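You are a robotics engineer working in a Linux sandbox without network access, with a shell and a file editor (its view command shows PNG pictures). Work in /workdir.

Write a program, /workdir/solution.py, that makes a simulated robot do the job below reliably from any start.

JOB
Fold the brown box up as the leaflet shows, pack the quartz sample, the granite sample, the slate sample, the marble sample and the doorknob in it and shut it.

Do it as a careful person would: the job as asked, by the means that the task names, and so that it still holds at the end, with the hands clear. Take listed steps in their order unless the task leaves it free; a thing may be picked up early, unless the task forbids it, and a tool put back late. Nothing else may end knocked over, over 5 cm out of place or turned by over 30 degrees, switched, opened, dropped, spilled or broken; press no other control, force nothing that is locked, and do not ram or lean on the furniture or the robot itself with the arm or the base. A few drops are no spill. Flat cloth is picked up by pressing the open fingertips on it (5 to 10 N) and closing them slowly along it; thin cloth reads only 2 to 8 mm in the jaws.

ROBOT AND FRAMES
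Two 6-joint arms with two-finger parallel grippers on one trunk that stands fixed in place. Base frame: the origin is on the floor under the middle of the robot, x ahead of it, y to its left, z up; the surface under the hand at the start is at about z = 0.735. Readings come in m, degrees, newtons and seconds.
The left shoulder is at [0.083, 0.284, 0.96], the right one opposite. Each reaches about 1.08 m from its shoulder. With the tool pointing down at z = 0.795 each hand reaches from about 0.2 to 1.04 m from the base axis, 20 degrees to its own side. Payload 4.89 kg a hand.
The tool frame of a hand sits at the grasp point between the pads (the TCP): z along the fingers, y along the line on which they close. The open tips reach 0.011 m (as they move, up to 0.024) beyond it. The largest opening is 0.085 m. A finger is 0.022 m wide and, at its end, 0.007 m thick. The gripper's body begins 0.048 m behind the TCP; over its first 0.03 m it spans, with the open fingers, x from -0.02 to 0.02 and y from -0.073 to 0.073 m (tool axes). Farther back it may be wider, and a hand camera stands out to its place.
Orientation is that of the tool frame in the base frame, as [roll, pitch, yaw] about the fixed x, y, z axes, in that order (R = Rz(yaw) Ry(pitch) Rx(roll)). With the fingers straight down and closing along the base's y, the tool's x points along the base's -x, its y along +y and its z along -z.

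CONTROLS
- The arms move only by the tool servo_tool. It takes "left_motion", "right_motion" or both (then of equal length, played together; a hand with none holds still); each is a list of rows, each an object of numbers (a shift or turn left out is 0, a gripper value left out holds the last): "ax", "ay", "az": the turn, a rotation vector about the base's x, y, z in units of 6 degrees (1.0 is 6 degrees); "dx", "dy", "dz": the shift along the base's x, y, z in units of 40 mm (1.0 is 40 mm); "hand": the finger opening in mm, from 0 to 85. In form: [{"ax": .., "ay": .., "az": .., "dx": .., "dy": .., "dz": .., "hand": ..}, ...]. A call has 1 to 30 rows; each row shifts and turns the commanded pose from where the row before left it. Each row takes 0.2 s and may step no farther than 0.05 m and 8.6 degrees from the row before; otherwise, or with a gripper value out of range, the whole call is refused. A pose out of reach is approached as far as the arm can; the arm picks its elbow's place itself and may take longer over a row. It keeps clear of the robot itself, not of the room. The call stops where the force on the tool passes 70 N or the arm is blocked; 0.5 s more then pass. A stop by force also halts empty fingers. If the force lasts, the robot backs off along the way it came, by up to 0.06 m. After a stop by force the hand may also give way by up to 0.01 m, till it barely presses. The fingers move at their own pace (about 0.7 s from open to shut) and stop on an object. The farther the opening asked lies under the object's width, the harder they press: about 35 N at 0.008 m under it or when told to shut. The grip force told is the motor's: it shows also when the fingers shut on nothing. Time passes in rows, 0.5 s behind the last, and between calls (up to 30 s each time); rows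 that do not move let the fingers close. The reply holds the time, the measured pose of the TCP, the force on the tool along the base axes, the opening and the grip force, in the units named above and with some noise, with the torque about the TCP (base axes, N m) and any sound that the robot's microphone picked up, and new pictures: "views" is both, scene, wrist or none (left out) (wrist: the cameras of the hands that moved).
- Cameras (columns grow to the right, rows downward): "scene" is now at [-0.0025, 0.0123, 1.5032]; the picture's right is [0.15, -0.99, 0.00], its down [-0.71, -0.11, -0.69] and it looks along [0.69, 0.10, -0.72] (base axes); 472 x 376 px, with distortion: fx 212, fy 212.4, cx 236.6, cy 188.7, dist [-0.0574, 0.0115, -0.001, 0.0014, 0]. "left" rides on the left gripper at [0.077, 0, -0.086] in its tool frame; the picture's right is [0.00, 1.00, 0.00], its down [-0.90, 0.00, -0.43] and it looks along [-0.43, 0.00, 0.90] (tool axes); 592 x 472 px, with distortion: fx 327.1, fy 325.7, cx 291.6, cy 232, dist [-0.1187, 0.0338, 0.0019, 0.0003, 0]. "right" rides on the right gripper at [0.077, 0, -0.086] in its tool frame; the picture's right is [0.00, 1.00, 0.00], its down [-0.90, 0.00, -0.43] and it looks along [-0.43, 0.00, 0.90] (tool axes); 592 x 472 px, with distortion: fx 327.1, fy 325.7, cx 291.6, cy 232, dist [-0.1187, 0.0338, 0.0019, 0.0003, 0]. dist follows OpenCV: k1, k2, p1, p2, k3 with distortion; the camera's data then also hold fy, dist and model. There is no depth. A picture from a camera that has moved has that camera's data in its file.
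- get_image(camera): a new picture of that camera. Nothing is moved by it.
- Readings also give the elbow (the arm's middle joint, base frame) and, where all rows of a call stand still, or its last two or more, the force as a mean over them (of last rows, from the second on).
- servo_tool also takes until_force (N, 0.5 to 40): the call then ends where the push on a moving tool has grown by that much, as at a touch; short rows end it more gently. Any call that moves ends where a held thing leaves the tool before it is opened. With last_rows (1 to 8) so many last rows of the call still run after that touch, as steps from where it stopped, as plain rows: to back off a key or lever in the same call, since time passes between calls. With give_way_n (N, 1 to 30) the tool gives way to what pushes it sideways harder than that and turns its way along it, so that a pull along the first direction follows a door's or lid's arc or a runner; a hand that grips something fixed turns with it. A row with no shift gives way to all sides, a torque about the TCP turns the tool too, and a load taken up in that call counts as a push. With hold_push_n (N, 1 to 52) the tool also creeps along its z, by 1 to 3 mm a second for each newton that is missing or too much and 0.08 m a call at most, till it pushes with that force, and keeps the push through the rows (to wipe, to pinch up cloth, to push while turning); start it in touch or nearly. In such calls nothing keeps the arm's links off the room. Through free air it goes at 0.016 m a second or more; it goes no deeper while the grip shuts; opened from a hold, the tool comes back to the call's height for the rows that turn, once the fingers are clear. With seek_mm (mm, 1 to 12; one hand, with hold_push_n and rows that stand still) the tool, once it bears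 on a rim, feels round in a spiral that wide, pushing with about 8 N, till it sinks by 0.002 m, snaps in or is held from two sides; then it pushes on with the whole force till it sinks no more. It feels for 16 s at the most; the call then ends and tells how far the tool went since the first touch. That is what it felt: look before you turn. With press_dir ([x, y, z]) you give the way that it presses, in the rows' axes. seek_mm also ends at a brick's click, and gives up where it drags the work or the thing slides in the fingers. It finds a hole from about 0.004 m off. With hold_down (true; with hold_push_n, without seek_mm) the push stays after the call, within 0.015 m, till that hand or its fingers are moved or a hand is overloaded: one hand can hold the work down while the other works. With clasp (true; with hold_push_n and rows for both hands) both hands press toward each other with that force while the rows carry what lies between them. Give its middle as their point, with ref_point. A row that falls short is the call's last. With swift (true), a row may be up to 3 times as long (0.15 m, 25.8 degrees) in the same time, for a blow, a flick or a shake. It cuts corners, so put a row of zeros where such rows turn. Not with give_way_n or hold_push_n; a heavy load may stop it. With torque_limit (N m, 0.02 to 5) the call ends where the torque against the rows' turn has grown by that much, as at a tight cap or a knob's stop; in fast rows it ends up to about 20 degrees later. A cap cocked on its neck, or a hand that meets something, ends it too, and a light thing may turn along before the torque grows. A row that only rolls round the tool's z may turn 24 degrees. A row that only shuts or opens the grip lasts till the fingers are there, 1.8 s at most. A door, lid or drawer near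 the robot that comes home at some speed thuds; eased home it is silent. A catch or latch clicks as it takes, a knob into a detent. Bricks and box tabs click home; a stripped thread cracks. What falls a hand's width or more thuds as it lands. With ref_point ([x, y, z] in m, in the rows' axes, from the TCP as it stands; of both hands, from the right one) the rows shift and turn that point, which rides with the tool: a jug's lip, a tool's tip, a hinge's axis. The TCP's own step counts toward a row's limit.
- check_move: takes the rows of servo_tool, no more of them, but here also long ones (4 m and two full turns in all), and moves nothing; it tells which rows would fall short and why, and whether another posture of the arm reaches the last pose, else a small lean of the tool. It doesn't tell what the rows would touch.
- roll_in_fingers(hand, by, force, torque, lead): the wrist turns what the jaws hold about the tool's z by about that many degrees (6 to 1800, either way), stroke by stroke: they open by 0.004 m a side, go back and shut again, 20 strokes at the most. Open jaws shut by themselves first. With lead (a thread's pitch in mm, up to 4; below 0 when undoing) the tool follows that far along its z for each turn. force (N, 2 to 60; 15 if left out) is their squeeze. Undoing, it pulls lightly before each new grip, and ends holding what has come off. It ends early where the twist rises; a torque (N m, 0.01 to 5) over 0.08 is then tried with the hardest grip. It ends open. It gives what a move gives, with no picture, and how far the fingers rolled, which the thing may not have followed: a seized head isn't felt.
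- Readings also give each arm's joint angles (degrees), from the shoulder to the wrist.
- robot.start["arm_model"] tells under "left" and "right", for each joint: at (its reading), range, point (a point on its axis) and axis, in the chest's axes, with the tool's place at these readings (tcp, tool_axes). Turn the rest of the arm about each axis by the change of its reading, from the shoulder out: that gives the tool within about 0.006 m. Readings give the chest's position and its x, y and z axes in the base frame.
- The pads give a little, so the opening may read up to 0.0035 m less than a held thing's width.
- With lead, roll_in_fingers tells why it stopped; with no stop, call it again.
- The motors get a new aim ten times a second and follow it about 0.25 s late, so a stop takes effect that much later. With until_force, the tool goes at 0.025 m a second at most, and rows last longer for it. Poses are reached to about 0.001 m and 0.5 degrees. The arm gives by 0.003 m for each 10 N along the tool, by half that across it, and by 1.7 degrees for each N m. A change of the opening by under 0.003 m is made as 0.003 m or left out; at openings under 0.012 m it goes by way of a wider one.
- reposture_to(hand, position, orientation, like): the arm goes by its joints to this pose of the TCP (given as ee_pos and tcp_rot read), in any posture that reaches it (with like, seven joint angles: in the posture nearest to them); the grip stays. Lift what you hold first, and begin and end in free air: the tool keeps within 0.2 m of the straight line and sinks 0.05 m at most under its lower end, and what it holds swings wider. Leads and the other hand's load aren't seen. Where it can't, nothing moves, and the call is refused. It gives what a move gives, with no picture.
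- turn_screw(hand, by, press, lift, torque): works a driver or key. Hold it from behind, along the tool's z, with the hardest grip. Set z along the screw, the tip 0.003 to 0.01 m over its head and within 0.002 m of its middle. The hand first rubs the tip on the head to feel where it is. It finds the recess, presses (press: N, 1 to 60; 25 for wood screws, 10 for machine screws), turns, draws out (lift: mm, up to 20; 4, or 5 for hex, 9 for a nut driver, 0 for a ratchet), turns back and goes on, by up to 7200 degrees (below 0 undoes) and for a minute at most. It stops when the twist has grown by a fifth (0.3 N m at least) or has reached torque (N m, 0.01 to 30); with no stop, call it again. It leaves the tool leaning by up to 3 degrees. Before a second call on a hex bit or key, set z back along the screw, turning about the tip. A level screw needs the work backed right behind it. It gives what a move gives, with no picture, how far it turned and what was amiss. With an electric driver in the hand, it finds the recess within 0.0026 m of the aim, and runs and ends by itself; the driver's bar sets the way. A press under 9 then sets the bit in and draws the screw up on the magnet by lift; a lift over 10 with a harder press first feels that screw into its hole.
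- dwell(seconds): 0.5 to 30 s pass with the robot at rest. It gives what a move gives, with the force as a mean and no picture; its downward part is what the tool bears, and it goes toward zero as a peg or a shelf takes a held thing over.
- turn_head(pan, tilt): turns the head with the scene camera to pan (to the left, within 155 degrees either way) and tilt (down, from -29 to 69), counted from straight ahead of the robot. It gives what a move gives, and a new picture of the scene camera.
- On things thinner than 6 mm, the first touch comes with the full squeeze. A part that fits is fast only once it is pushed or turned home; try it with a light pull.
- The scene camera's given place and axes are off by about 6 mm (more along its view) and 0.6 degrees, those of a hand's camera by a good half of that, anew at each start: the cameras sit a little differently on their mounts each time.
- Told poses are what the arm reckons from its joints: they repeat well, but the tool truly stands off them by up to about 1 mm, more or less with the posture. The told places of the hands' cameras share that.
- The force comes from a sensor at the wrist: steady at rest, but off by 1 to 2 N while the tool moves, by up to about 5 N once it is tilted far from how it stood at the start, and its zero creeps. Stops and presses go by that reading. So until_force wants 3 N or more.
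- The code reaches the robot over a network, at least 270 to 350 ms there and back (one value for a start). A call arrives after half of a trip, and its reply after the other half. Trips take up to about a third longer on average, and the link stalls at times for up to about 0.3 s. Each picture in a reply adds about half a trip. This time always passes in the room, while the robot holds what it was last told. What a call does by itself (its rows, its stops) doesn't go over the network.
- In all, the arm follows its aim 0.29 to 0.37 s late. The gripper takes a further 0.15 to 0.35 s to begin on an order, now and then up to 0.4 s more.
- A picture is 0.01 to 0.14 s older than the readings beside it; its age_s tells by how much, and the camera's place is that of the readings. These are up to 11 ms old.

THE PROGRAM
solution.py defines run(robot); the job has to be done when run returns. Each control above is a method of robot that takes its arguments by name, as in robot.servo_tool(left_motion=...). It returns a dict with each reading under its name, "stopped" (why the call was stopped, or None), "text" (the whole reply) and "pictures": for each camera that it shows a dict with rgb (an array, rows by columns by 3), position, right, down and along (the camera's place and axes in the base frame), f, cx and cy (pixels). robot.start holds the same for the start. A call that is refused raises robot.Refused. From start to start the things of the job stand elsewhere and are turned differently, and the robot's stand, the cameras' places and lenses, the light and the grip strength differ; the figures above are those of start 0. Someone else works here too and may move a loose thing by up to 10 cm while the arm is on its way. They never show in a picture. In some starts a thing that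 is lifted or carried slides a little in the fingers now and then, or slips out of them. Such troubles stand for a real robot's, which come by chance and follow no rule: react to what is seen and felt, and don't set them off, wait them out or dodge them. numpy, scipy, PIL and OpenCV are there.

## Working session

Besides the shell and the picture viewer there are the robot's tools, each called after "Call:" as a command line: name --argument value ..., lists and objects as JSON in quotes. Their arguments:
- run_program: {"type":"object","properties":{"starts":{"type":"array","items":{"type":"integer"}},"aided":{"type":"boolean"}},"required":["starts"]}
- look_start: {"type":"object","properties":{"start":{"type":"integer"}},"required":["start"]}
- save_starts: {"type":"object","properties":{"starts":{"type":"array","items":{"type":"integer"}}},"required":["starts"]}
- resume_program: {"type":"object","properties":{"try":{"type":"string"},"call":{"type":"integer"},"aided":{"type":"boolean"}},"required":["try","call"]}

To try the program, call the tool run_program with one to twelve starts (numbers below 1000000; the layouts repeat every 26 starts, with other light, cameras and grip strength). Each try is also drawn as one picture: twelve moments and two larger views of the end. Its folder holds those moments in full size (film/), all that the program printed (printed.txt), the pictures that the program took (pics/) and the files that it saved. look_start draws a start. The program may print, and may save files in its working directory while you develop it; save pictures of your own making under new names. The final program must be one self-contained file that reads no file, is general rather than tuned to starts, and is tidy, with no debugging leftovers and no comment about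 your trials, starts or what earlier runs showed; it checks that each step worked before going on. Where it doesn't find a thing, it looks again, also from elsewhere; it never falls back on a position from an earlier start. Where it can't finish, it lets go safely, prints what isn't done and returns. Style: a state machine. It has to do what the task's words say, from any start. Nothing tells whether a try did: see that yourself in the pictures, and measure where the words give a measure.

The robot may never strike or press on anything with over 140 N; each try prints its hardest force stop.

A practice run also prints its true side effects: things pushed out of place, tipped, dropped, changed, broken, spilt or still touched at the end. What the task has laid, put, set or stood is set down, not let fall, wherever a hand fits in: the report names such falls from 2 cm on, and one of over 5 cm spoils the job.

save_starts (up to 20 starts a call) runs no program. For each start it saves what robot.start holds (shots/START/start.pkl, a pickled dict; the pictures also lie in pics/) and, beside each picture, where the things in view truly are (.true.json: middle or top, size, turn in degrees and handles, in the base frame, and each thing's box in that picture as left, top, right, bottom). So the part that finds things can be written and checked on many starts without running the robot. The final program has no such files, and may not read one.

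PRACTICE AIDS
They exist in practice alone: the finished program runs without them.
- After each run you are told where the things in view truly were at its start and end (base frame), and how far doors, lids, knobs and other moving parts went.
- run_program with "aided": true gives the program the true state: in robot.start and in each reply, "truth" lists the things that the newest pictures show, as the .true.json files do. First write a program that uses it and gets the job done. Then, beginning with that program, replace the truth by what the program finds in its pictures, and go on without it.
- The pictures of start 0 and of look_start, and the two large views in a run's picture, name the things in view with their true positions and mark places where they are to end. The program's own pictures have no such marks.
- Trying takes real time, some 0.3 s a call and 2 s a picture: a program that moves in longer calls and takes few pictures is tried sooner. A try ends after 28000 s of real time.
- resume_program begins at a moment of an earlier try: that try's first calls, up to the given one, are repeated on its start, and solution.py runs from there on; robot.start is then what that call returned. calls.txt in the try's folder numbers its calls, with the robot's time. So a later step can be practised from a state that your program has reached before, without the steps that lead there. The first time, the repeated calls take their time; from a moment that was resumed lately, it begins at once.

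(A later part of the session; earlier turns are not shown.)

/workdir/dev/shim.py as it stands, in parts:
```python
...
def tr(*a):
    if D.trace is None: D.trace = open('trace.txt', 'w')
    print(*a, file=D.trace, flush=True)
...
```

Call:
run_program --starts '[18,21,3]' --aided true

```text
start 18: the program ran to its end; ended at 203 s after 88 calls; force stops 4, the hardest at 73 N; side effects: none; picture: runs/029_start18/film.png
truly, at the start (base frame, m): brown box middle [0.815, 0.201, 0.736], turned 32.0 degrees; quartz sample middle [0.742, -0.141, 0.753], turned -91.0 degrees; brown box inside top [0.814, 0.202, 0.738], turned 32.0 degrees; granite sample middle [0.742, -0.073, 0.753], turned -91.0 degrees; slate sample middle [0.828, -0.142, 0.753], turned -91.0 degrees; marble sample middle [0.828, -0.074, 0.753], turned -91.0 degrees; doorknob middle [0.904, -0.108, 0.754], turned -91.0 degrees; brown box left lid wing middle [0.627, 0.331, 0.736], turned to 0.0 degrees (shut 90.0, open 0.0); brown box left back ear middle [0.674, 0.237, 0.736], turned to 0.0 degrees (shut 90.0, open 0.0); blue swatch board middle [0.822, -0.107, 0.739], turned -91.0 degrees; brown box lid middle [0.706, 0.376, 0.736], turned to -0.0 degrees (shut 90.0, open 0.0); brown box back wall middle [0.759, 0.29, 0.736], turned to -0.0 degrees (shut 90.0, open 0.0); brown box lid flap middle [0.655, 0.457, 0.736], turned to 0.0 degrees (shut 90.0, open 0.0); brown box right lid wing middle [0.781, 0.426, 0.736], turned to 0.0 degrees (shut 90.0, open 0.0); brown box left side middle [0.729, 0.147, 0.736], turned to 0.0 degrees (shut 90.0, open 0.0); brown box right back ear middle [0.844, 0.343, 0.736], turned to 0.0 degrees (shut 90.0, open 0.0)
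truly, at the end (base frame, m): brown box middle [0.712, 0.181, 0.737], turned 8.0 degrees; quartz sample middle [0.742, -0.141, 0.753], turned -91.0 degrees; brown box inside top [0.712, 0.183, 0.738], turned 8.0 degrees; granite sample middle [0.742, -0.073, 0.753], turned -91.0 degrees; slate sample middle [0.828, -0.142, 0.753], turned -91.0 degrees; marble sample middle [0.828, -0.074, 0.753], turned -91.0 degrees; doorknob middle [0.904, -0.108, 0.754], turned -91.0 degrees; brown box left front ear middle [0.649, 0.064, 0.761], turned to -5.9 degrees (shut 90.0, open 0.0); brown box right side middle [0.787, 0.192, 0.761], turned to 91.9 degrees (shut 90.0, open 0.0); brown box right back ear middle [0.786, 0.295, 0.761], turned to -31.3 degrees (shut 90.0, open 0.0); brown box back wall middle [0.696, 0.286, 0.736], turned to -0.0 degrees (shut 90.0, open 0.0); brown box left side middle [0.636, 0.17, 0.761], turned to 90.6 degrees (shut 90.0, open 0.0); brown box left back ear middle [0.609, 0.269, 0.761], turned to -27.6 degrees (shut 90.0, open 0.0); brown box inner wall middle [0.735, 0.023, 0.737], turned to 0.7 degrees (shut 90.0, open 0.0); brown box right front ear middle [0.769, 0.115, 0.76], turned to 98.2 degrees (shut 90.0, open 0.0); brown box wall top middle [0.731, 0.05, 0.737], turned to 0.0 degrees (shut 90.0, open 0.0)
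truly, parts that move: brown box left lid wing turns from 90 (shut) to 0 (open) degrees: 0 at the start, 0 to 0 on the way, 0 at the end; brown box left back ear turns from 90 (shut) to 0 (open) degrees: 0 at the start, -53.5 to 0 on the way, -27.6 at the end; brown box lid turns from 90 (shut) to 0 (open) degrees: -0 at the start, -0.5 to -0 on the way, -0 at the end; brown box back wall turns from 90 (shut) to 0 (open) degrees: -0 at the start, -0 to 0.4 on the way, -0 at the end; brown box lid flap turns from 90 (shut) to 0 (open) degrees: 0 at the start, 0 to 0 on the way, 0 at the end; brown box right lid wing turns from 90 (shut) to 0 (open) degrees: 0 at the start, 0 to 0.1 on the way, 0.1 at the end; brown box left side turns from 90 (shut) to 0 (open) degrees: 0 at the start, 0 to 153.1 on the way, 90.6 at the end; brown box right back ear turns from 90 (shut) to 0 (open) degrees: 0 at the start, -60.9 to 0 on the way, -31.3 at the end
#9 place_blank->place_blank t19 
#15 place_blank->place_blank t32 
#63 fold_front_ears->fold_front_ears t153 ns=91 fs=83 ffe=68 nbe=-28 fbe=-31
Could not raise_front: stopped in row 5 (right hand): the force on the tool passed its limit at 73 N (the readings are from after the stop); the commanded pose is now the measured one
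Could not raise_front: stopped in row 5 (right hand): the force on the tool passed its limit at 70 N (the readings are from after the stop); the commanded pose is now the measured one
Could not raise_front: stopped in row 5 (right hand): the force on the tool passed its limit at 72 N (the readings are from after the stop); the commanded pose is now the measured one
Could not raise_front: stopped in row 5 (right hand): the force on the tool passed its limit at 71 N (the readings are from after the stop); the commanded pose is now the measured one
Not done: raise_front; lock_front; shift_box; fold_back_ears; raise_back; hold_lid; fold_wings; fold_flap; free_lid; pack; swing_lid; shut_lid; slide_back.
END t203 n88 ns=91 fs=92 nfe=-6 ffe=98 nbe=-28 fbe=-31 {'place_blank': 3, 'fold_front_ears': 2, 'raise_front': 5}

start 21: the program ran to its end; ended at 221 s after 88 calls; force stops 1, the hardest at 70 N; side effects: none; picture: runs/029_start21/film.png
truly, at the start (base frame, m): brown box middle [0.855, 0.173, 0.736], turned 5.0 degrees; quartz sample middle [0.808, -0.163, 0.753], turned -84.0 degrees; brown box inside top [0.855, 0.175, 0.738], turned 5.0 degrees; granite sample middle [0.801, -0.096, 0.753], turned -84.0 degrees; slate sample middle [0.894, -0.154, 0.753], turned -84.0 degrees; marble sample middle [0.886, -0.086, 0.753], turned -84.0 degrees; doorknob middle [0.965, -0.111, 0.754], turned -84.0 degrees; brown box left lid wing middle [0.745, 0.373, 0.736], turned to 0.0 degrees (shut 90.0, open 0.0); brown box left back ear middle [0.745, 0.268, 0.736], turned to 0.0 degrees (shut 90.0, open 0.0); brown box lid middle [0.835, 0.378, 0.736], turned to 0.0 degrees (shut 90.0, open 0.0); brown box back wall middle [0.845, 0.278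, 0.736], turned to -0.0 degrees (shut 90.0, open 0.0); brown box left side middle [0.754, 0.163, 0.736], turned to -0.0 degrees (shut 90.0, open 0.0); brown box lid flap middle [0.826, 0.474, 0.736], turned to 0.0 degrees (shut 90.0, open 0.0); blue swatch board middle [0.884, -0.12, 0.739], turned -84.0 degrees; brown box right lid wing middle [0.925, 0.39, 0.736], turned to 0.0 degrees (shut 90.0, open 0.0); brown box right back ear middle [0.945, 0.287, 0.736], turned to 0.0 degrees (shut 90.0, open 0.0)
truly, at the end (base frame, m): brown box middle [0.761, 0.167, 0.737], turned 9.0 degrees; quartz sample middle [0.808, -0.163, 0.753], turned -84.0 degrees; brown box inside top [0.76, 0.169, 0.738], turned 9.0 degrees; granite sample middle [0.801, -0.096, 0.753], turned -84.0 degrees; slate sample middle [0.894, -0.154, 0.753], turned -84.0 degrees; marble sample middle [0.886, -0.086, 0.753], turned -84.0 degrees; doorknob middle [0.965, -0.111, 0.754], turned -84.0 degrees; brown box left front ear middle [0.699, 0.049, 0.76], turned to -4.6 degrees (shut 90.0, open 0.0); brown box right side middle [0.836, 0.178, 0.761], turned to 91.6 degrees (shut 90.0, open 0.0); brown box right back ear middle [0.834, 0.281, 0.761], turned to -30.1 degrees (shut 90.0, open 0.0); brown box back wall middle [0.745, 0.272, 0.737], turned to 0.2 degrees (shut 90.0, open 0.0); brown box left side middle [0.685, 0.155, 0.761], turned to 89.4 degrees (shut 90.0, open 0.0); brown box left back ear middle [0.658, 0.256, 0.76], turned to -23.8 degrees (shut 90.0, open 0.0); brown box inner wall middle [0.784, 0.014, 0.755], turned to -0.2 degrees (shut 90.0, open 0.0); brown box wall top middle [0.781, 0.036, 0.739], turned to 35.4 degrees (shut 90.0, open 0.0); brown box right front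 ear middle [0.818, 0.1, 0.76], turned to 97.1 degrees (shut 90.0, open 0.0)
truly, parts that move: brown box left lid wing turns from 90 (shut) to 0 (open) degrees: 0 at the start, 0 to 0 on the way, 0 at the end; brown box left back ear turns from 90 (shut) to 0 (open) degrees: 0 at the start, -46.6 to 0 on the way, -23.8 at the end; brown box lid turns from 90 (shut) to 0 (open) degrees: 0 at the start, -0.6 to 0 on the way, -0.3 at the end; brown box back wall turns from 90 (shut) to 0 (open) degrees: -0 at the start, -0 to 0.5 on the way, 0.2 at the end; brown box left side turns from 90 (shut) to 0 (open) degrees: -0 at the start, -0 to 151.2 on the way, 89.4 at the end; brown box lid flap turns from 90 (shut) to 0 (open) degrees: 0 at the start, 0 to 0 on the way, 0 at the end; brown box right lid wing turns from 90 (shut) to 0 (open) degrees: 0 at the start, 0 to 0 on the way, 0 at the end; brown box right back ear turns from 90 (shut) to 0 (open) degrees: 0 at the start, -58.5 to 0 on the way, -30.1 at the end
#9 place_blank->place_blank t18 
#57 fold_front_ears->fold_front_ears t144 ns=90 fs=84 ffe=70 nbe=-24 fbe=-30
#73 raise_front->raise_front t182 ns=90 fs=92 ffe=97 nbe=-24 fbe=-30
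#78 raise_front->raise_front t195 ns=90 fs=92 ffe=97 nbe=-24 fbe=-30
#83 raise_front->raise_front t209 ns=89 fs=92 ffe=97 nbe=-24 fbe=-30
Could not raise_front: stopped in row 5 (right hand): the force on the tool passed its limit at 70 N (the readings are from after the stop); the commanded pose is now the measured one
Not done: raise_front; lock_front; shift_box; fold_back_ears; raise_back; hold_lid; fold_wings; fold_flap; free_lid; pack; swing_lid; shut_lid; slide_back.
END t220 n88 ns=89 fs=92 nfe=-5 ffe=97 nbe=-24 fbe=-30 T=35 {'place_blank': 2, 'fold_front_ears': 2, 'raise_front': 5}

start 3: the program ran to its end; ended at 221 s after 90 calls; force stops 0; side effects: none; picture: runs/029_start3/film.png
truly, at the start (base frame, m): brown box middle [0.744, 0.085, 0.736], turned -2.0 degrees; quartz sample middle [0.689, -0.25, 0.753], turned -90.0 degrees; brown box inside top [0.744, 0.086, 0.738], turned -2.0 degrees; granite sample middle [0.69, -0.182, 0.753], turned -90.0 degrees; slate sample middle [0.775, -0.25, 0.753], turned -90.0 degrees; marble sample middle [0.776, -0.182, 0.753], turned -90.0 degrees; doorknob middle [0.851, -0.216, 0.754], turned -90.0 degrees; brown box left side middle [0.643, 0.088, 0.736], turned to -0.0 degrees (shut 90.0, open 0.0); brown box left back ear middle [0.646, 0.193, 0.736], turned to 0.0 degrees (shut 90.0, open 0.0); brown box left front ear middle [0.64, -0.019, 0.736], turned to -0.0 degrees (shut 90.0, open 0.0); blue swatch board middle [0.769, -0.216, 0.739], turned -90.0 degrees; brown box back wall middle [0.747, 0.191, 0.736], turned to -0.0 degrees (shut 90.0, open 0.0); brown box front wall middle [0.74, -0.021, 0.736], turned to -0.0 degrees (shut 90.0, open 0.0); brown box left lid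 wing middle [0.66, 0.297, 0.736], turned to 0.0 degrees (shut 90.0, open 0.0); brown box wall top middle [0.739, -0.048, 0.736], turned to -0.0 degrees (shut 90.0, open 0.0); brown box inner wall middle [0.739, -0.075, 0.736], turned to 0.0 degrees (shut 90.0, open 0.0)
truly, at the end (base frame, m): brown box middle [0.656, 0.071, 0.737], turned 6.0 degrees; quartz sample middle [0.689, -0.25, 0.753], turned -90.0 degrees; brown box inside top [0.656, 0.073, 0.738], turned 6.0 degrees; granite sample middle [0.69, -0.182, 0.753], turned -90.0 degrees; slate sample middle [0.775, -0.25, 0.753], turned -90.0 degrees; marble sample middle [0.776, -0.182, 0.753], turned -90.0 degrees; doorknob middle [0.851, -0.216, 0.754], turned -90.0 degrees; brown box right side middle [0.732, 0.079, 0.761], turned to 91.8 degrees (shut 90.0, open 0.0); brown box back wall middle [0.646, 0.177, 0.737], turned to 0.4 degrees (shut 90.0, open 0.0); brown box right back ear middle [0.735, 0.181, 0.761], turned to -30.6 degrees (shut 90.0, open 0.0); brown box left side middle [0.581, 0.064, 0.761], turned to 90.7 degrees (shut 90.0, open 0.0); brown box left back ear middle [0.558, 0.164, 0.761], turned to -28.4 degrees (shut 90.0, open 0.0); brown box right front ear middle [0.71, 0.002, 0.76], turned to 97.5 degrees (shut 90.0, open 0.0); brown box lid middle [0.636, 0.277, 0.737], turned to -0.5 degrees (shut 90.0, open 0.0); brown box front wall middle [0.667, -0.034, 0.737], turned to 0.1 degrees (shut 90.0, open 0.0); brown box left front ear middle [0.588, -0.043, 0.761], turned to -6.2 degrees (shut 90.0, open 0.0)
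truly, parts that move: brown box left side turns from 90 (shut) to 0 (open) degrees: -0 at the start, -0 to 153.3 on the way, 90.7 at the end; brown box left back ear turns from 90 (shut) to 0 (open) degrees: 0 at the start, -54 to 0 on the way, -28.4 at the end; brown box left front ear turns from 90 (shut) to 0 (open) degrees: -0 at the start, -54 to -0 on the way, -6.2 at the end; brown box back wall turns from 90 (shut) to 0 (open) degrees: -0 at the start, -0 to 0.5 on the way, 0.4 at the end; brown box front wall turns from 90 (shut) to 0 (open) degrees: -0 at the start, -0 to 0.1 on the way, 0.1 at the end; brown box left lid wing turns from 90 (shut) to 0 (open) degrees: 0 at the start, 0 to 0 on the way, 0 at the end; brown box wall top turns from 90 (shut) to 0 (open) degrees: -0 at the start, -0.2 to 0.1 on the way, -0.2 at the end; brown box inner wall turns from 90 (shut) to 0 (open) degrees: 0 at the start, 0 to 0.5 on the way, 0.5 at the end
#9 place_blank->place_blank t18 
#57 fold_front_ears->fold_front_ears t140 ns=91 fs=84 ffe=70 nbe=-28 fbe=-31
#73 raise_front->raise_front t177 ns=91 fs=92 ffe=98 nbe=-28 fbe=-31
#78 raise_front->raise_front t190 ns=91 fs=92 ffe=98 nbe=-28 fbe=-31
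#83 raise_front->raise_front t203 ns=91 fs=92 ffe=98 nbe=-28 fbe=-31
#88 raise_front->raise_front t216 ns=91 fs=92 ffe=98 nbe=-28 fbe=-31
Not done: raise_front; lock_front; shift_box; fold_back_ears; raise_back; hold_lid; fold_wings; fold_flap; free_lid; pack; swing_lid; shut_lid; slide_back.
END t221 n90 ns=91 fs=92 nfe=-6 ffe=98 nbe=-28 fbe=-31 {'place_blank': 2, 'fold_front_ears': 2, 'raise_front': 5}
```

```bash
ls -l --time-style=full-iso /workdir/runs/029*/trace.txt | awk '{print $7,$9}'
```

```text
03:39:09.991993260 /workdir/runs/029_start18/trace.txt
03:39:46.787995019 /workdir/runs/029_start21/trace.txt
03:40:01.155995706 /workdir/runs/029_start3/trace.txt
```

```bash
cd /workdir/runs; cat > ../dev/tr.sh <<'E'
#!/bin/bash
# tr.sh RUN from to  : trace lines of calls from..to
grep -v "SNAP" /workdir/runs/$1*/trace.txt | awk -v a=$2 -v b=$3 '/^#/{n=substr($1,2)+0} n>=a&&n<=b' | sed 's/ servo / /; s/array//g; s/  */ /g; s/\[ /[/g' | cut -c1-${4:-170}
E
chmod +x ../dev/tr.sh; ../dev/tr.sh 029_start3 4 15; ../dev/tr.sh 029_start3 25 66
```

```text
#4 t6 place_blank L[9.3 204.5 6.9] f[-0. 0.7 -0.2] w0.0 R[9.5 -104.5 7.4] f[0.3 -0.9 3. ] w0.0 | b[0.2 -0. ] -0.0
#5 t12 place_blank L[-94.9 185.9 3.8] f[2.1 2.1 8.8] w0.0 R[-85.2 -124.4 6.4] f[3.9 -2.3 8.9] w0.0 | b[-86.5 -17.4] 0.6
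#6 t13 place_blank L[9. 204.7 56.1] f[-0.7 0.8 0.2] w0.0 | b[12.7 2. ] -1.1
#7 t16 place_blank R[8.5 -255.4 152.9] f[1.1 -0.9 0.2] w0.0 | b[12.2 1.7] -1.3
#8 t18 place_blank L[0.2 58.8 240. ] f[-1.2 -0.2 -0.7] w0.0 | b[12.1 1.8] -1.5
#9 picture left | 
 EYES find_blank True [656.1 69.8 -1.5] cpu 0.0
#10 t21 place_blank L[8.9 204.7 6.5] f[-0. 1.2 0.8] w0.0 R[10.2 -104.4 7.3] f[0. -1.4 3.4] w0.0 | b[0.3 -0. ] 0.3
#11 t24 place_blank L[-4.6 203.4 3.9] f[3.9 1.1 9.9] w0.0 R[2.6 -106. 5.9] f[4.8 0.2 9.5] w0.0 | b[-8.9 -1.8] 1.2
#12 t26 place_blank L[10.1 204.8 54.6] f[-0.6 0.7 -0.3] w0.0 | b[3.2 0.2] -0.3
#13 t28 place_blank R[7.6 -255.1 152.3] f[1.3 -0.6 0.3] w0.0 | b[2.8 0.2] -0.4
#14 t30 place_blank L[-0.7 60.3 240.4] f[-0.8 0.6 0.5] w0.0 | b[2.7 0.3] -0.4
#15 picture left | 
 EYES find_blank True [646.6 68.4 -0.4] cpu 0.0
#25 t49 fold_far_side R[-18.6 -31.5 8.6] f[2. 0.5 1.3] w0.0 | b[-0.1 0.1] 0.1
#26 t51 fold_far_side R[-18.6 -31.5 5. ] f[-6.1 -1.1 35.8] w0.0 | b[0.7 0.1] 0.1
#27 t55 fold_far_side L[110.7 29.1 7.7] f[-0.3 -0.9 0. ] w40.0 | b[0.7 0.1] 0.1
#28 t57 fold_far_side L[110.5 28.8 2.4] f[0.1 -0.8 1.6] w40.0 | b[0.7 0.1] 0.1
#29 t59 fold_far_side L[103.5 29.2 3. ] f[8.2 -1.5 -0.7] w40.7 | b[0.7 0.3] 0.1
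#30 t61 fold_far_side L[102.2 30.2 3.3] f[13.8 2.3 -0.5] w41.6 | b[-0.1 0.3] 0.8
#31 t64 fold_far_side L[93.4 30.4 29.5] f[9.8 2.7 2.8] w41.2 | fs=34 b[-0.3 0.3] 0.8
#32 t65 fold_far_side L[110.3 28.6 32.1] f[-0.3 -0.7 -0.6] w40.0 | fs=12 b[-0.1 0.3] 0.8
#33 t67 fold_far_side L[116.2 28.6 31.8] f[-0.8 -0.5 -0.5] w23.9 | fs=12 b[-0.1 0.3] 0.8
#34 t68 fold_far_side L[116.2 29.1 9.2] f[-0.8 -0.3 -0.2] w23.9 | fs=12 b[-0.1 0.3] 0.8
#35 t73 fold_far_side L[34.4 28.2 23.1] f[5.7 -1.2 16.8] w24.8 | fs=146 ffe=-24 fbe=-24 b[-0.1 0.3] 0.8
#36 t82 fold_far_side dwell | fs=155 ffe=-59 fbe=-59 b[-0.1 0.3] 0.8
#37 t84 fold_far_side L[112. 28.9 76.7] f[-0.9 -1. -0.5] w23.9 | fs=88 ffe=-31 fbe=-31 b[-0.1 0.3] 0.8
#38 t86 fold_far_side L[29.5 88.4 184.7] f[-0.5 -0.4 -0.5] w23.9 | fs=88 ffe=-31 b[0.1 0.3] 1.0
#39 picture left | fs=88 ffe=-31
 EYES track True [646.8 68.6 0.5] {'fs': 88} cpu 0.0
#40 t89 fold_near_side R[-18.2 -30.8 60.6] f[1.3 -0. 0.2] w0.0 | fs=88 ffe=-31 b[0.6 -0.2] -0.2
#41 t92 fold_near_side L[20.7 59.8 109.4] f[-0.3 1.2 1.9] w0.0 R[-140.5 -59.1 99.9] f[3.2 -3.1 -0.4] w0.0 | fs=88 fbe=-31 b[0.5 -0.3] -0.1
#42 t95 fold_near_side L[10.7 39.3 7.4] f[0.4 1.2 1.5] w0.0 | fs=88 fbe=-31 b[0.5 -0.3] -0.1
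#43 t97 fold_near_side L[10.3 39.2 3.6] f[-8. 1.1 36.3] w0.0 | fs=88 fbe=-31 b[0.8 -0.3] -0.2
#44 t98 fold_near_side R[-139.2 -39.7 -22. ] f[2.6 -4. 0.1] w0.0 | fs=88 fbe=-31 b[0.8 -0.2] -0.3
#45 t104 fold_near_side R[-54.3 -39. 17.9] f[-8. -3.6 15.4] w0.0 | ns=147 fs=88 nfe=-28 nbe=-28 fbe=-31 b[2.4 -0. ] 0.0
#46 t112 fold_near_side dwell | ns=153 fs=88 nfe=-54 nbe=-54 fbe=-31 b[2.4 -0. ] 0.0
#47 t116 fold_near_side R[-104.7 -39.7 77. ] f[3.1 -3.9 -0.4] w0.0 | ns=91 fs=88 nfe=-28 nbe=-28 fbe=-31 b[2.4 -0. ] 0.0
#48 t118 fold_near_side R[14.9 -99.9 185.2] f[0.3 0.6 0.9] w0.0 | ns=91 fs=88 ffe=-31 nbe=-28 fbe=-31 b[2.5 -0. ] 0.0
#49 picture right | ns=91 fs=88 ffe=-31 nbe=-28 fbe=-31
 EYES track True [649.3 68.6 0.6] {'ns': 91, 'fs': 88, 'nfe': 0, 'ffe': -31} cpu 0.0
#50 t121 fold_front_ears R[-106.5 -113.4 39.1] f[-20.1 -13.5 39.7] w0.0 | ns=66 fs=88 nfe=-10 nbe=-28 fbe=-31 b[0.5 0.2] 0.2
#51 t126 fold_front_ears R[-48.4 -47.4 24.8] f[0.7 -2. 0.8] w0.0 | ns=138 fs=88 nfe=-13 nbe=-28 fbe=-31 b[8.7 4.3] 5.2
#52 t128 fold_front_ears R[-49.4 -106.1 84.5] f[2.7 -0.4 0. ] w0.0 | ns=91 fs=88 nfe=-6 nbe=-28 fbe=-31 b[8.7 3.5] 5.8
#53 t130 fold_front_ears R[130.2 -75.5 24.9] f[2.1 -1.2 1.2] w0.0 | ns=91 fs=88 ffe=-23 nbe=-28 fbe=-31 b[8.7 3.5] 5.8
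#54 t136 fold_front_ears R[51.5 -45.6 24.5] f[1.2 -1.1 -0.1] w0.0 | ns=91 fs=85 ffe=134 nbe=-28 fbe=-31 b[8.7 3.5] 5.8
#55 t138 fold_front_ears R[49.6 -107. 84.1] f[1.8 -1.3 0.6] w0.0 | ns=91 fs=84 ffe=70 nbe=-28 fbe=-31 b[8.7 3.3] 5.6
#56 t140 fold_front_ears R[14.9 -98.9 184.2] f[0.4 -0.1 0.6] w0.0 | ns=91 fs=84 ffe=70 nbe=-28 fbe=-31 b[8.7 3.3] 5.7
#57 picture right | ns=91 fs=84 ffe=70 nbe=-28 fbe=-31
 EYES track True [658. 72. 6.2] {'ns': 91, 'fs': 84, 'nfe': 83, 'ffe': 70} cpu 0.0
#58 t143 fold_front_ears R[54.2 -110.2 23.9] f[1.3 -0.5 0.8] w0.0 | ns=91 fs=84 ffe=70 nbe=-28 fbe=-31 b[0. -0.] -0.0
#59 t146 fold_front_ears R[60.5 -40.8 24.1] f[0.4 -0.9 0.9] w0.0 | ns=91 fs=80 ffe=168 nbe=-28 fbe=-31 b[0. -0.] -0.0
#60 t150 fold_front_ears dwell | ns=91 fs=80 ffe=168 nbe=-28 fbe=-31 b[0. -0.] -0.0
#61 t153 fold_front_ears R[49.3 -107.2 83.8] f[1.5 -0.6 0.1] w0.0 | ns=91 fs=80 ffe=98 nbe=-28 fbe=-31 b[0. -0.] -0.0
#62 t155 fold_front_ears R[14.9 -98.7 183.4] f[0.4 0.6 0.4] w0.0 | ns=91 fs=80 ffe=98 nbe=-28 fbe=-31 b[0. 0.] 0.0
#63 picture right | ns=91 fs=80 ffe=98 nbe=-28 fbe=-31
 EYES track True [658. 72. 6.2] {'ns': 91, 'fs': 80, 'nfe': 83, 'ffe': 98} cpu 0.0
#64 t158 square_sides R[115.4 -50.1 23.4] f[1.1 -0.7 1.4] w0.0 | ns=91 fs=80 ffe=98 nbe=-28 fbe=-31 b[0. -0.] -0.0
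#65 t160 square_sides R[88.7 -51.2 39. ] f[7.7 -2.1 0.5] w0.0 | ns=91 fs=92 ffe=98 nbe=-28 fbe=-31 b[-1. -0.3] -0.6
#66 t162 square_sides R[110.4 -51. 84.9] f[1.6 -1.1 0.1] w0.0 | ns=91 fs=92 ffe=98 nbe=-28 fbe=-31 b[-1.1 -0.2] -0.6
```

```bash
cd /workdir && ls -la . dev dev/src runs | head -120 && wc -l dev/src/*.py dev/*.py
```

```text
.:
total 92
drwxr-xr-x  7 agent agent  4096 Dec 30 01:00 .
drwxr-xr-x 22 root  root   4096 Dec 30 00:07 ..
drwxr-xr-x  3 agent agent  4096 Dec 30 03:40 dev
drwxr-xr-x  2 agent agent  4096 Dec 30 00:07 pics
drwxr-xr-x 32 agent agent  4096 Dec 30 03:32 runs
drwxr-xr-x 28 agent agent  4096 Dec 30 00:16 shots
-rw-r--r--  1 agent agent 53603 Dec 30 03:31 solution.py
drwxr-xr-x  3 agent agent  4096 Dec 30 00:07 start0

dev:
total 25516
drwxr-xr-x 3 agent agent    4096 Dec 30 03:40 .
drwxr-xr-x 7 agent agent    4096 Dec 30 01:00 ..
-rw-r--r-- 1 agent agent     913 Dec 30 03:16 build.py
-rw-r--r-- 1 agent agent     593 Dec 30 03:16 edges.json
-rw-r--r-- 1 agent agent    3882 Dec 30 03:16 fake.py
-rw-r--r-- 1 agent agent   53603 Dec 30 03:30 fake_sol.py
-rw-r--r-- 1 agent agent    1303 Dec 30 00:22 geo.py
-rw-r--r-- 1 agent agent    1001 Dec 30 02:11 kin.py
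-rw-r--r-- 1 agent agent   14965 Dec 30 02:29 lib.py
-rw-r--r-- 1 agent agent    1293 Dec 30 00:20 lib0.py
-rw-r--r-- 1 agent agent   14965 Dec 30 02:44 lib_exp_final.py
-rw-r--r-- 1 agent agent 3009684 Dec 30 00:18 m_left0.png
-rw-r--r-- 1 agent agent 3165829 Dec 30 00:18 m_left1.png
-rw-r--r-- 1 agent agent 2833332 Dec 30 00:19 m_left2.png
-rw-r--r-- 1 agent agent 2858588 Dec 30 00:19 m_right0.png
-rw-r--r-- 1 agent agent 2920461 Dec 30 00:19 m_right1.png
-rw-r--r-- 1 agent agent 2519546 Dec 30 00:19 m_right2.png
-rw-r--r-- 1 agent agent 2377064 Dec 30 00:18 m_scene0.png
-rw-r--r-- 1 agent agent 2341446 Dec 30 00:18 m_scene1.png
-rw-r--r-- 1 agent agent 2073806 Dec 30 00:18 m_scene2.png
-rwxr-xr-x 1 agent agent      61 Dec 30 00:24 mk.sh
-rw-r--r-- 1 agent agent    8370 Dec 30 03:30 shim.py
drwxr-xr-x 2 agent agent    4096 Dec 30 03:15 src
-rw-r--r-- 1 agent agent     646 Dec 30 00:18 summ.py
-rw-r--r-- 1 agent agent 1854934 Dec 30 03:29 t.png
-rwxr-xr-x 1 agent agent     241 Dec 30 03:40 tr.sh
-rw-r--r-- 1 agent agent    1535 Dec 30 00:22 vis.py

dev/src:
total 64
drwxr-xr-x 2 agent agent  4096 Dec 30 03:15 .
drwxr-xr-x 3 agent agent  4096 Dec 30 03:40 ..
-rw-r--r-- 1 agent agent  4862 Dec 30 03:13 a_base.py
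-rw-r--r-- 1 agent agent  8523 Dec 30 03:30 b_hands.py
-rw-r--r-- 1 agent agent   584 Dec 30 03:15 c_vision.py
-rw-r--r-- 1 agent agent 10588 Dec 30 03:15 d_moves.py
-rw-r--r-- 1 agent agent 20017 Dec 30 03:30 e_job.py

runs:
total 128
drwxr-xr-x 32 agent agent 4096 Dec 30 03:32 .
drwxr-xr-x  7 agent agent 4096 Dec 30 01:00 ..
drwxr-xr-x  3 agent agent 4096 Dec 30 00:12 002_start1
drwxr-xr-x  4 agent agent 4096 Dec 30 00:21 004_start0
drwxr-xr-x  4 agent agent 4096 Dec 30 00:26 005_start0
drwxr-xr-x  4 agent agent 4096 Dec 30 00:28 006_start0
drwxr-xr-x  4 agent agent 4096 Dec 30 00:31 007_start0
drwxr-xr-x  4 agent agent 4096 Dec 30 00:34 008_start0
drwxr-xr-x  4 agent agent 4096 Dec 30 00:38 009_start0
drwxr-xr-x  4 agent agent 4096 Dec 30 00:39 010_start0
drwxr-xr-x  4 agent agent 4096 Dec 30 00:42 011_start0
drwxr-xr-x  4 agent agent 4096 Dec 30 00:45 012_start0
drwxr-xr-x  3 agent agent 4096 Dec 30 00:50 013_start0
drwxr-xr-x  3 agent agent 4096 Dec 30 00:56 014_start0
drwxr-xr-x  4 agent agent 4096 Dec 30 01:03 015_start0
drwxr-xr-x  4 agent agent 4096 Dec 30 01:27 016_start0
drwxr-xr-x  4 agent agent 4096 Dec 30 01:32 017_start0
drwxr-xr-x  4 agent agent 4096 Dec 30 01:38 018_start0
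drwxr-xr-x  4 agent agent 4096 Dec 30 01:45 019_start0
drwxr-xr-x  4 agent agent 4096 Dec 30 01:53 020_start0
drwxr-xr-x  4 agent agent 4096 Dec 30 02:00 021_start0
drwxr-xr-x  4 agent agent 4096 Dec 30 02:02 022_start0
drwxr-xr-x  4 agent agent 4096 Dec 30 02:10 023_start0
drwxr-xr-x  4 agent agent 4096 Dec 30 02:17 024_start0
drwxr-xr-x  4 agent agent 4096 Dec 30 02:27 025_start0
drwxr-xr-x  4 agent agent 4096 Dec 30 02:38 026_start0
drwxr-xr-x  4 agent agent 4096 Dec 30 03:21 028_start18
drwxr-xr-x  4 agent agent 4096 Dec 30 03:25 028_start24
drwxr-xr-x  4 agent agent 4096 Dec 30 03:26 028_start5
drwxr-xr-x  4 agent agent 4096 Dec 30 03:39 029_start18
drwxr-xr-x  4 agent agent 4096 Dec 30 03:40 029_start21
drwxr-xr-x  4 agent agent 4096 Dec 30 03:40 029_start3
   132 dev/src/a_base.py
   183 dev/src/b_hands.py
    19 dev/src/c_vision.py
   220 dev/src/d_moves.py
   433 dev/src/e_job.py
    15 dev/build.py
    58 dev/fake.py
  1114 dev/fake_sol.py
    27 dev/geo.py
    20 dev/kin.py
   253 dev/lib.py
    26 dev/lib0.py
   253 dev/lib_exp_final.py
   124 dev/shim.py
    11 dev/summ.py
    31 dev/vis.py
  2919 total
```

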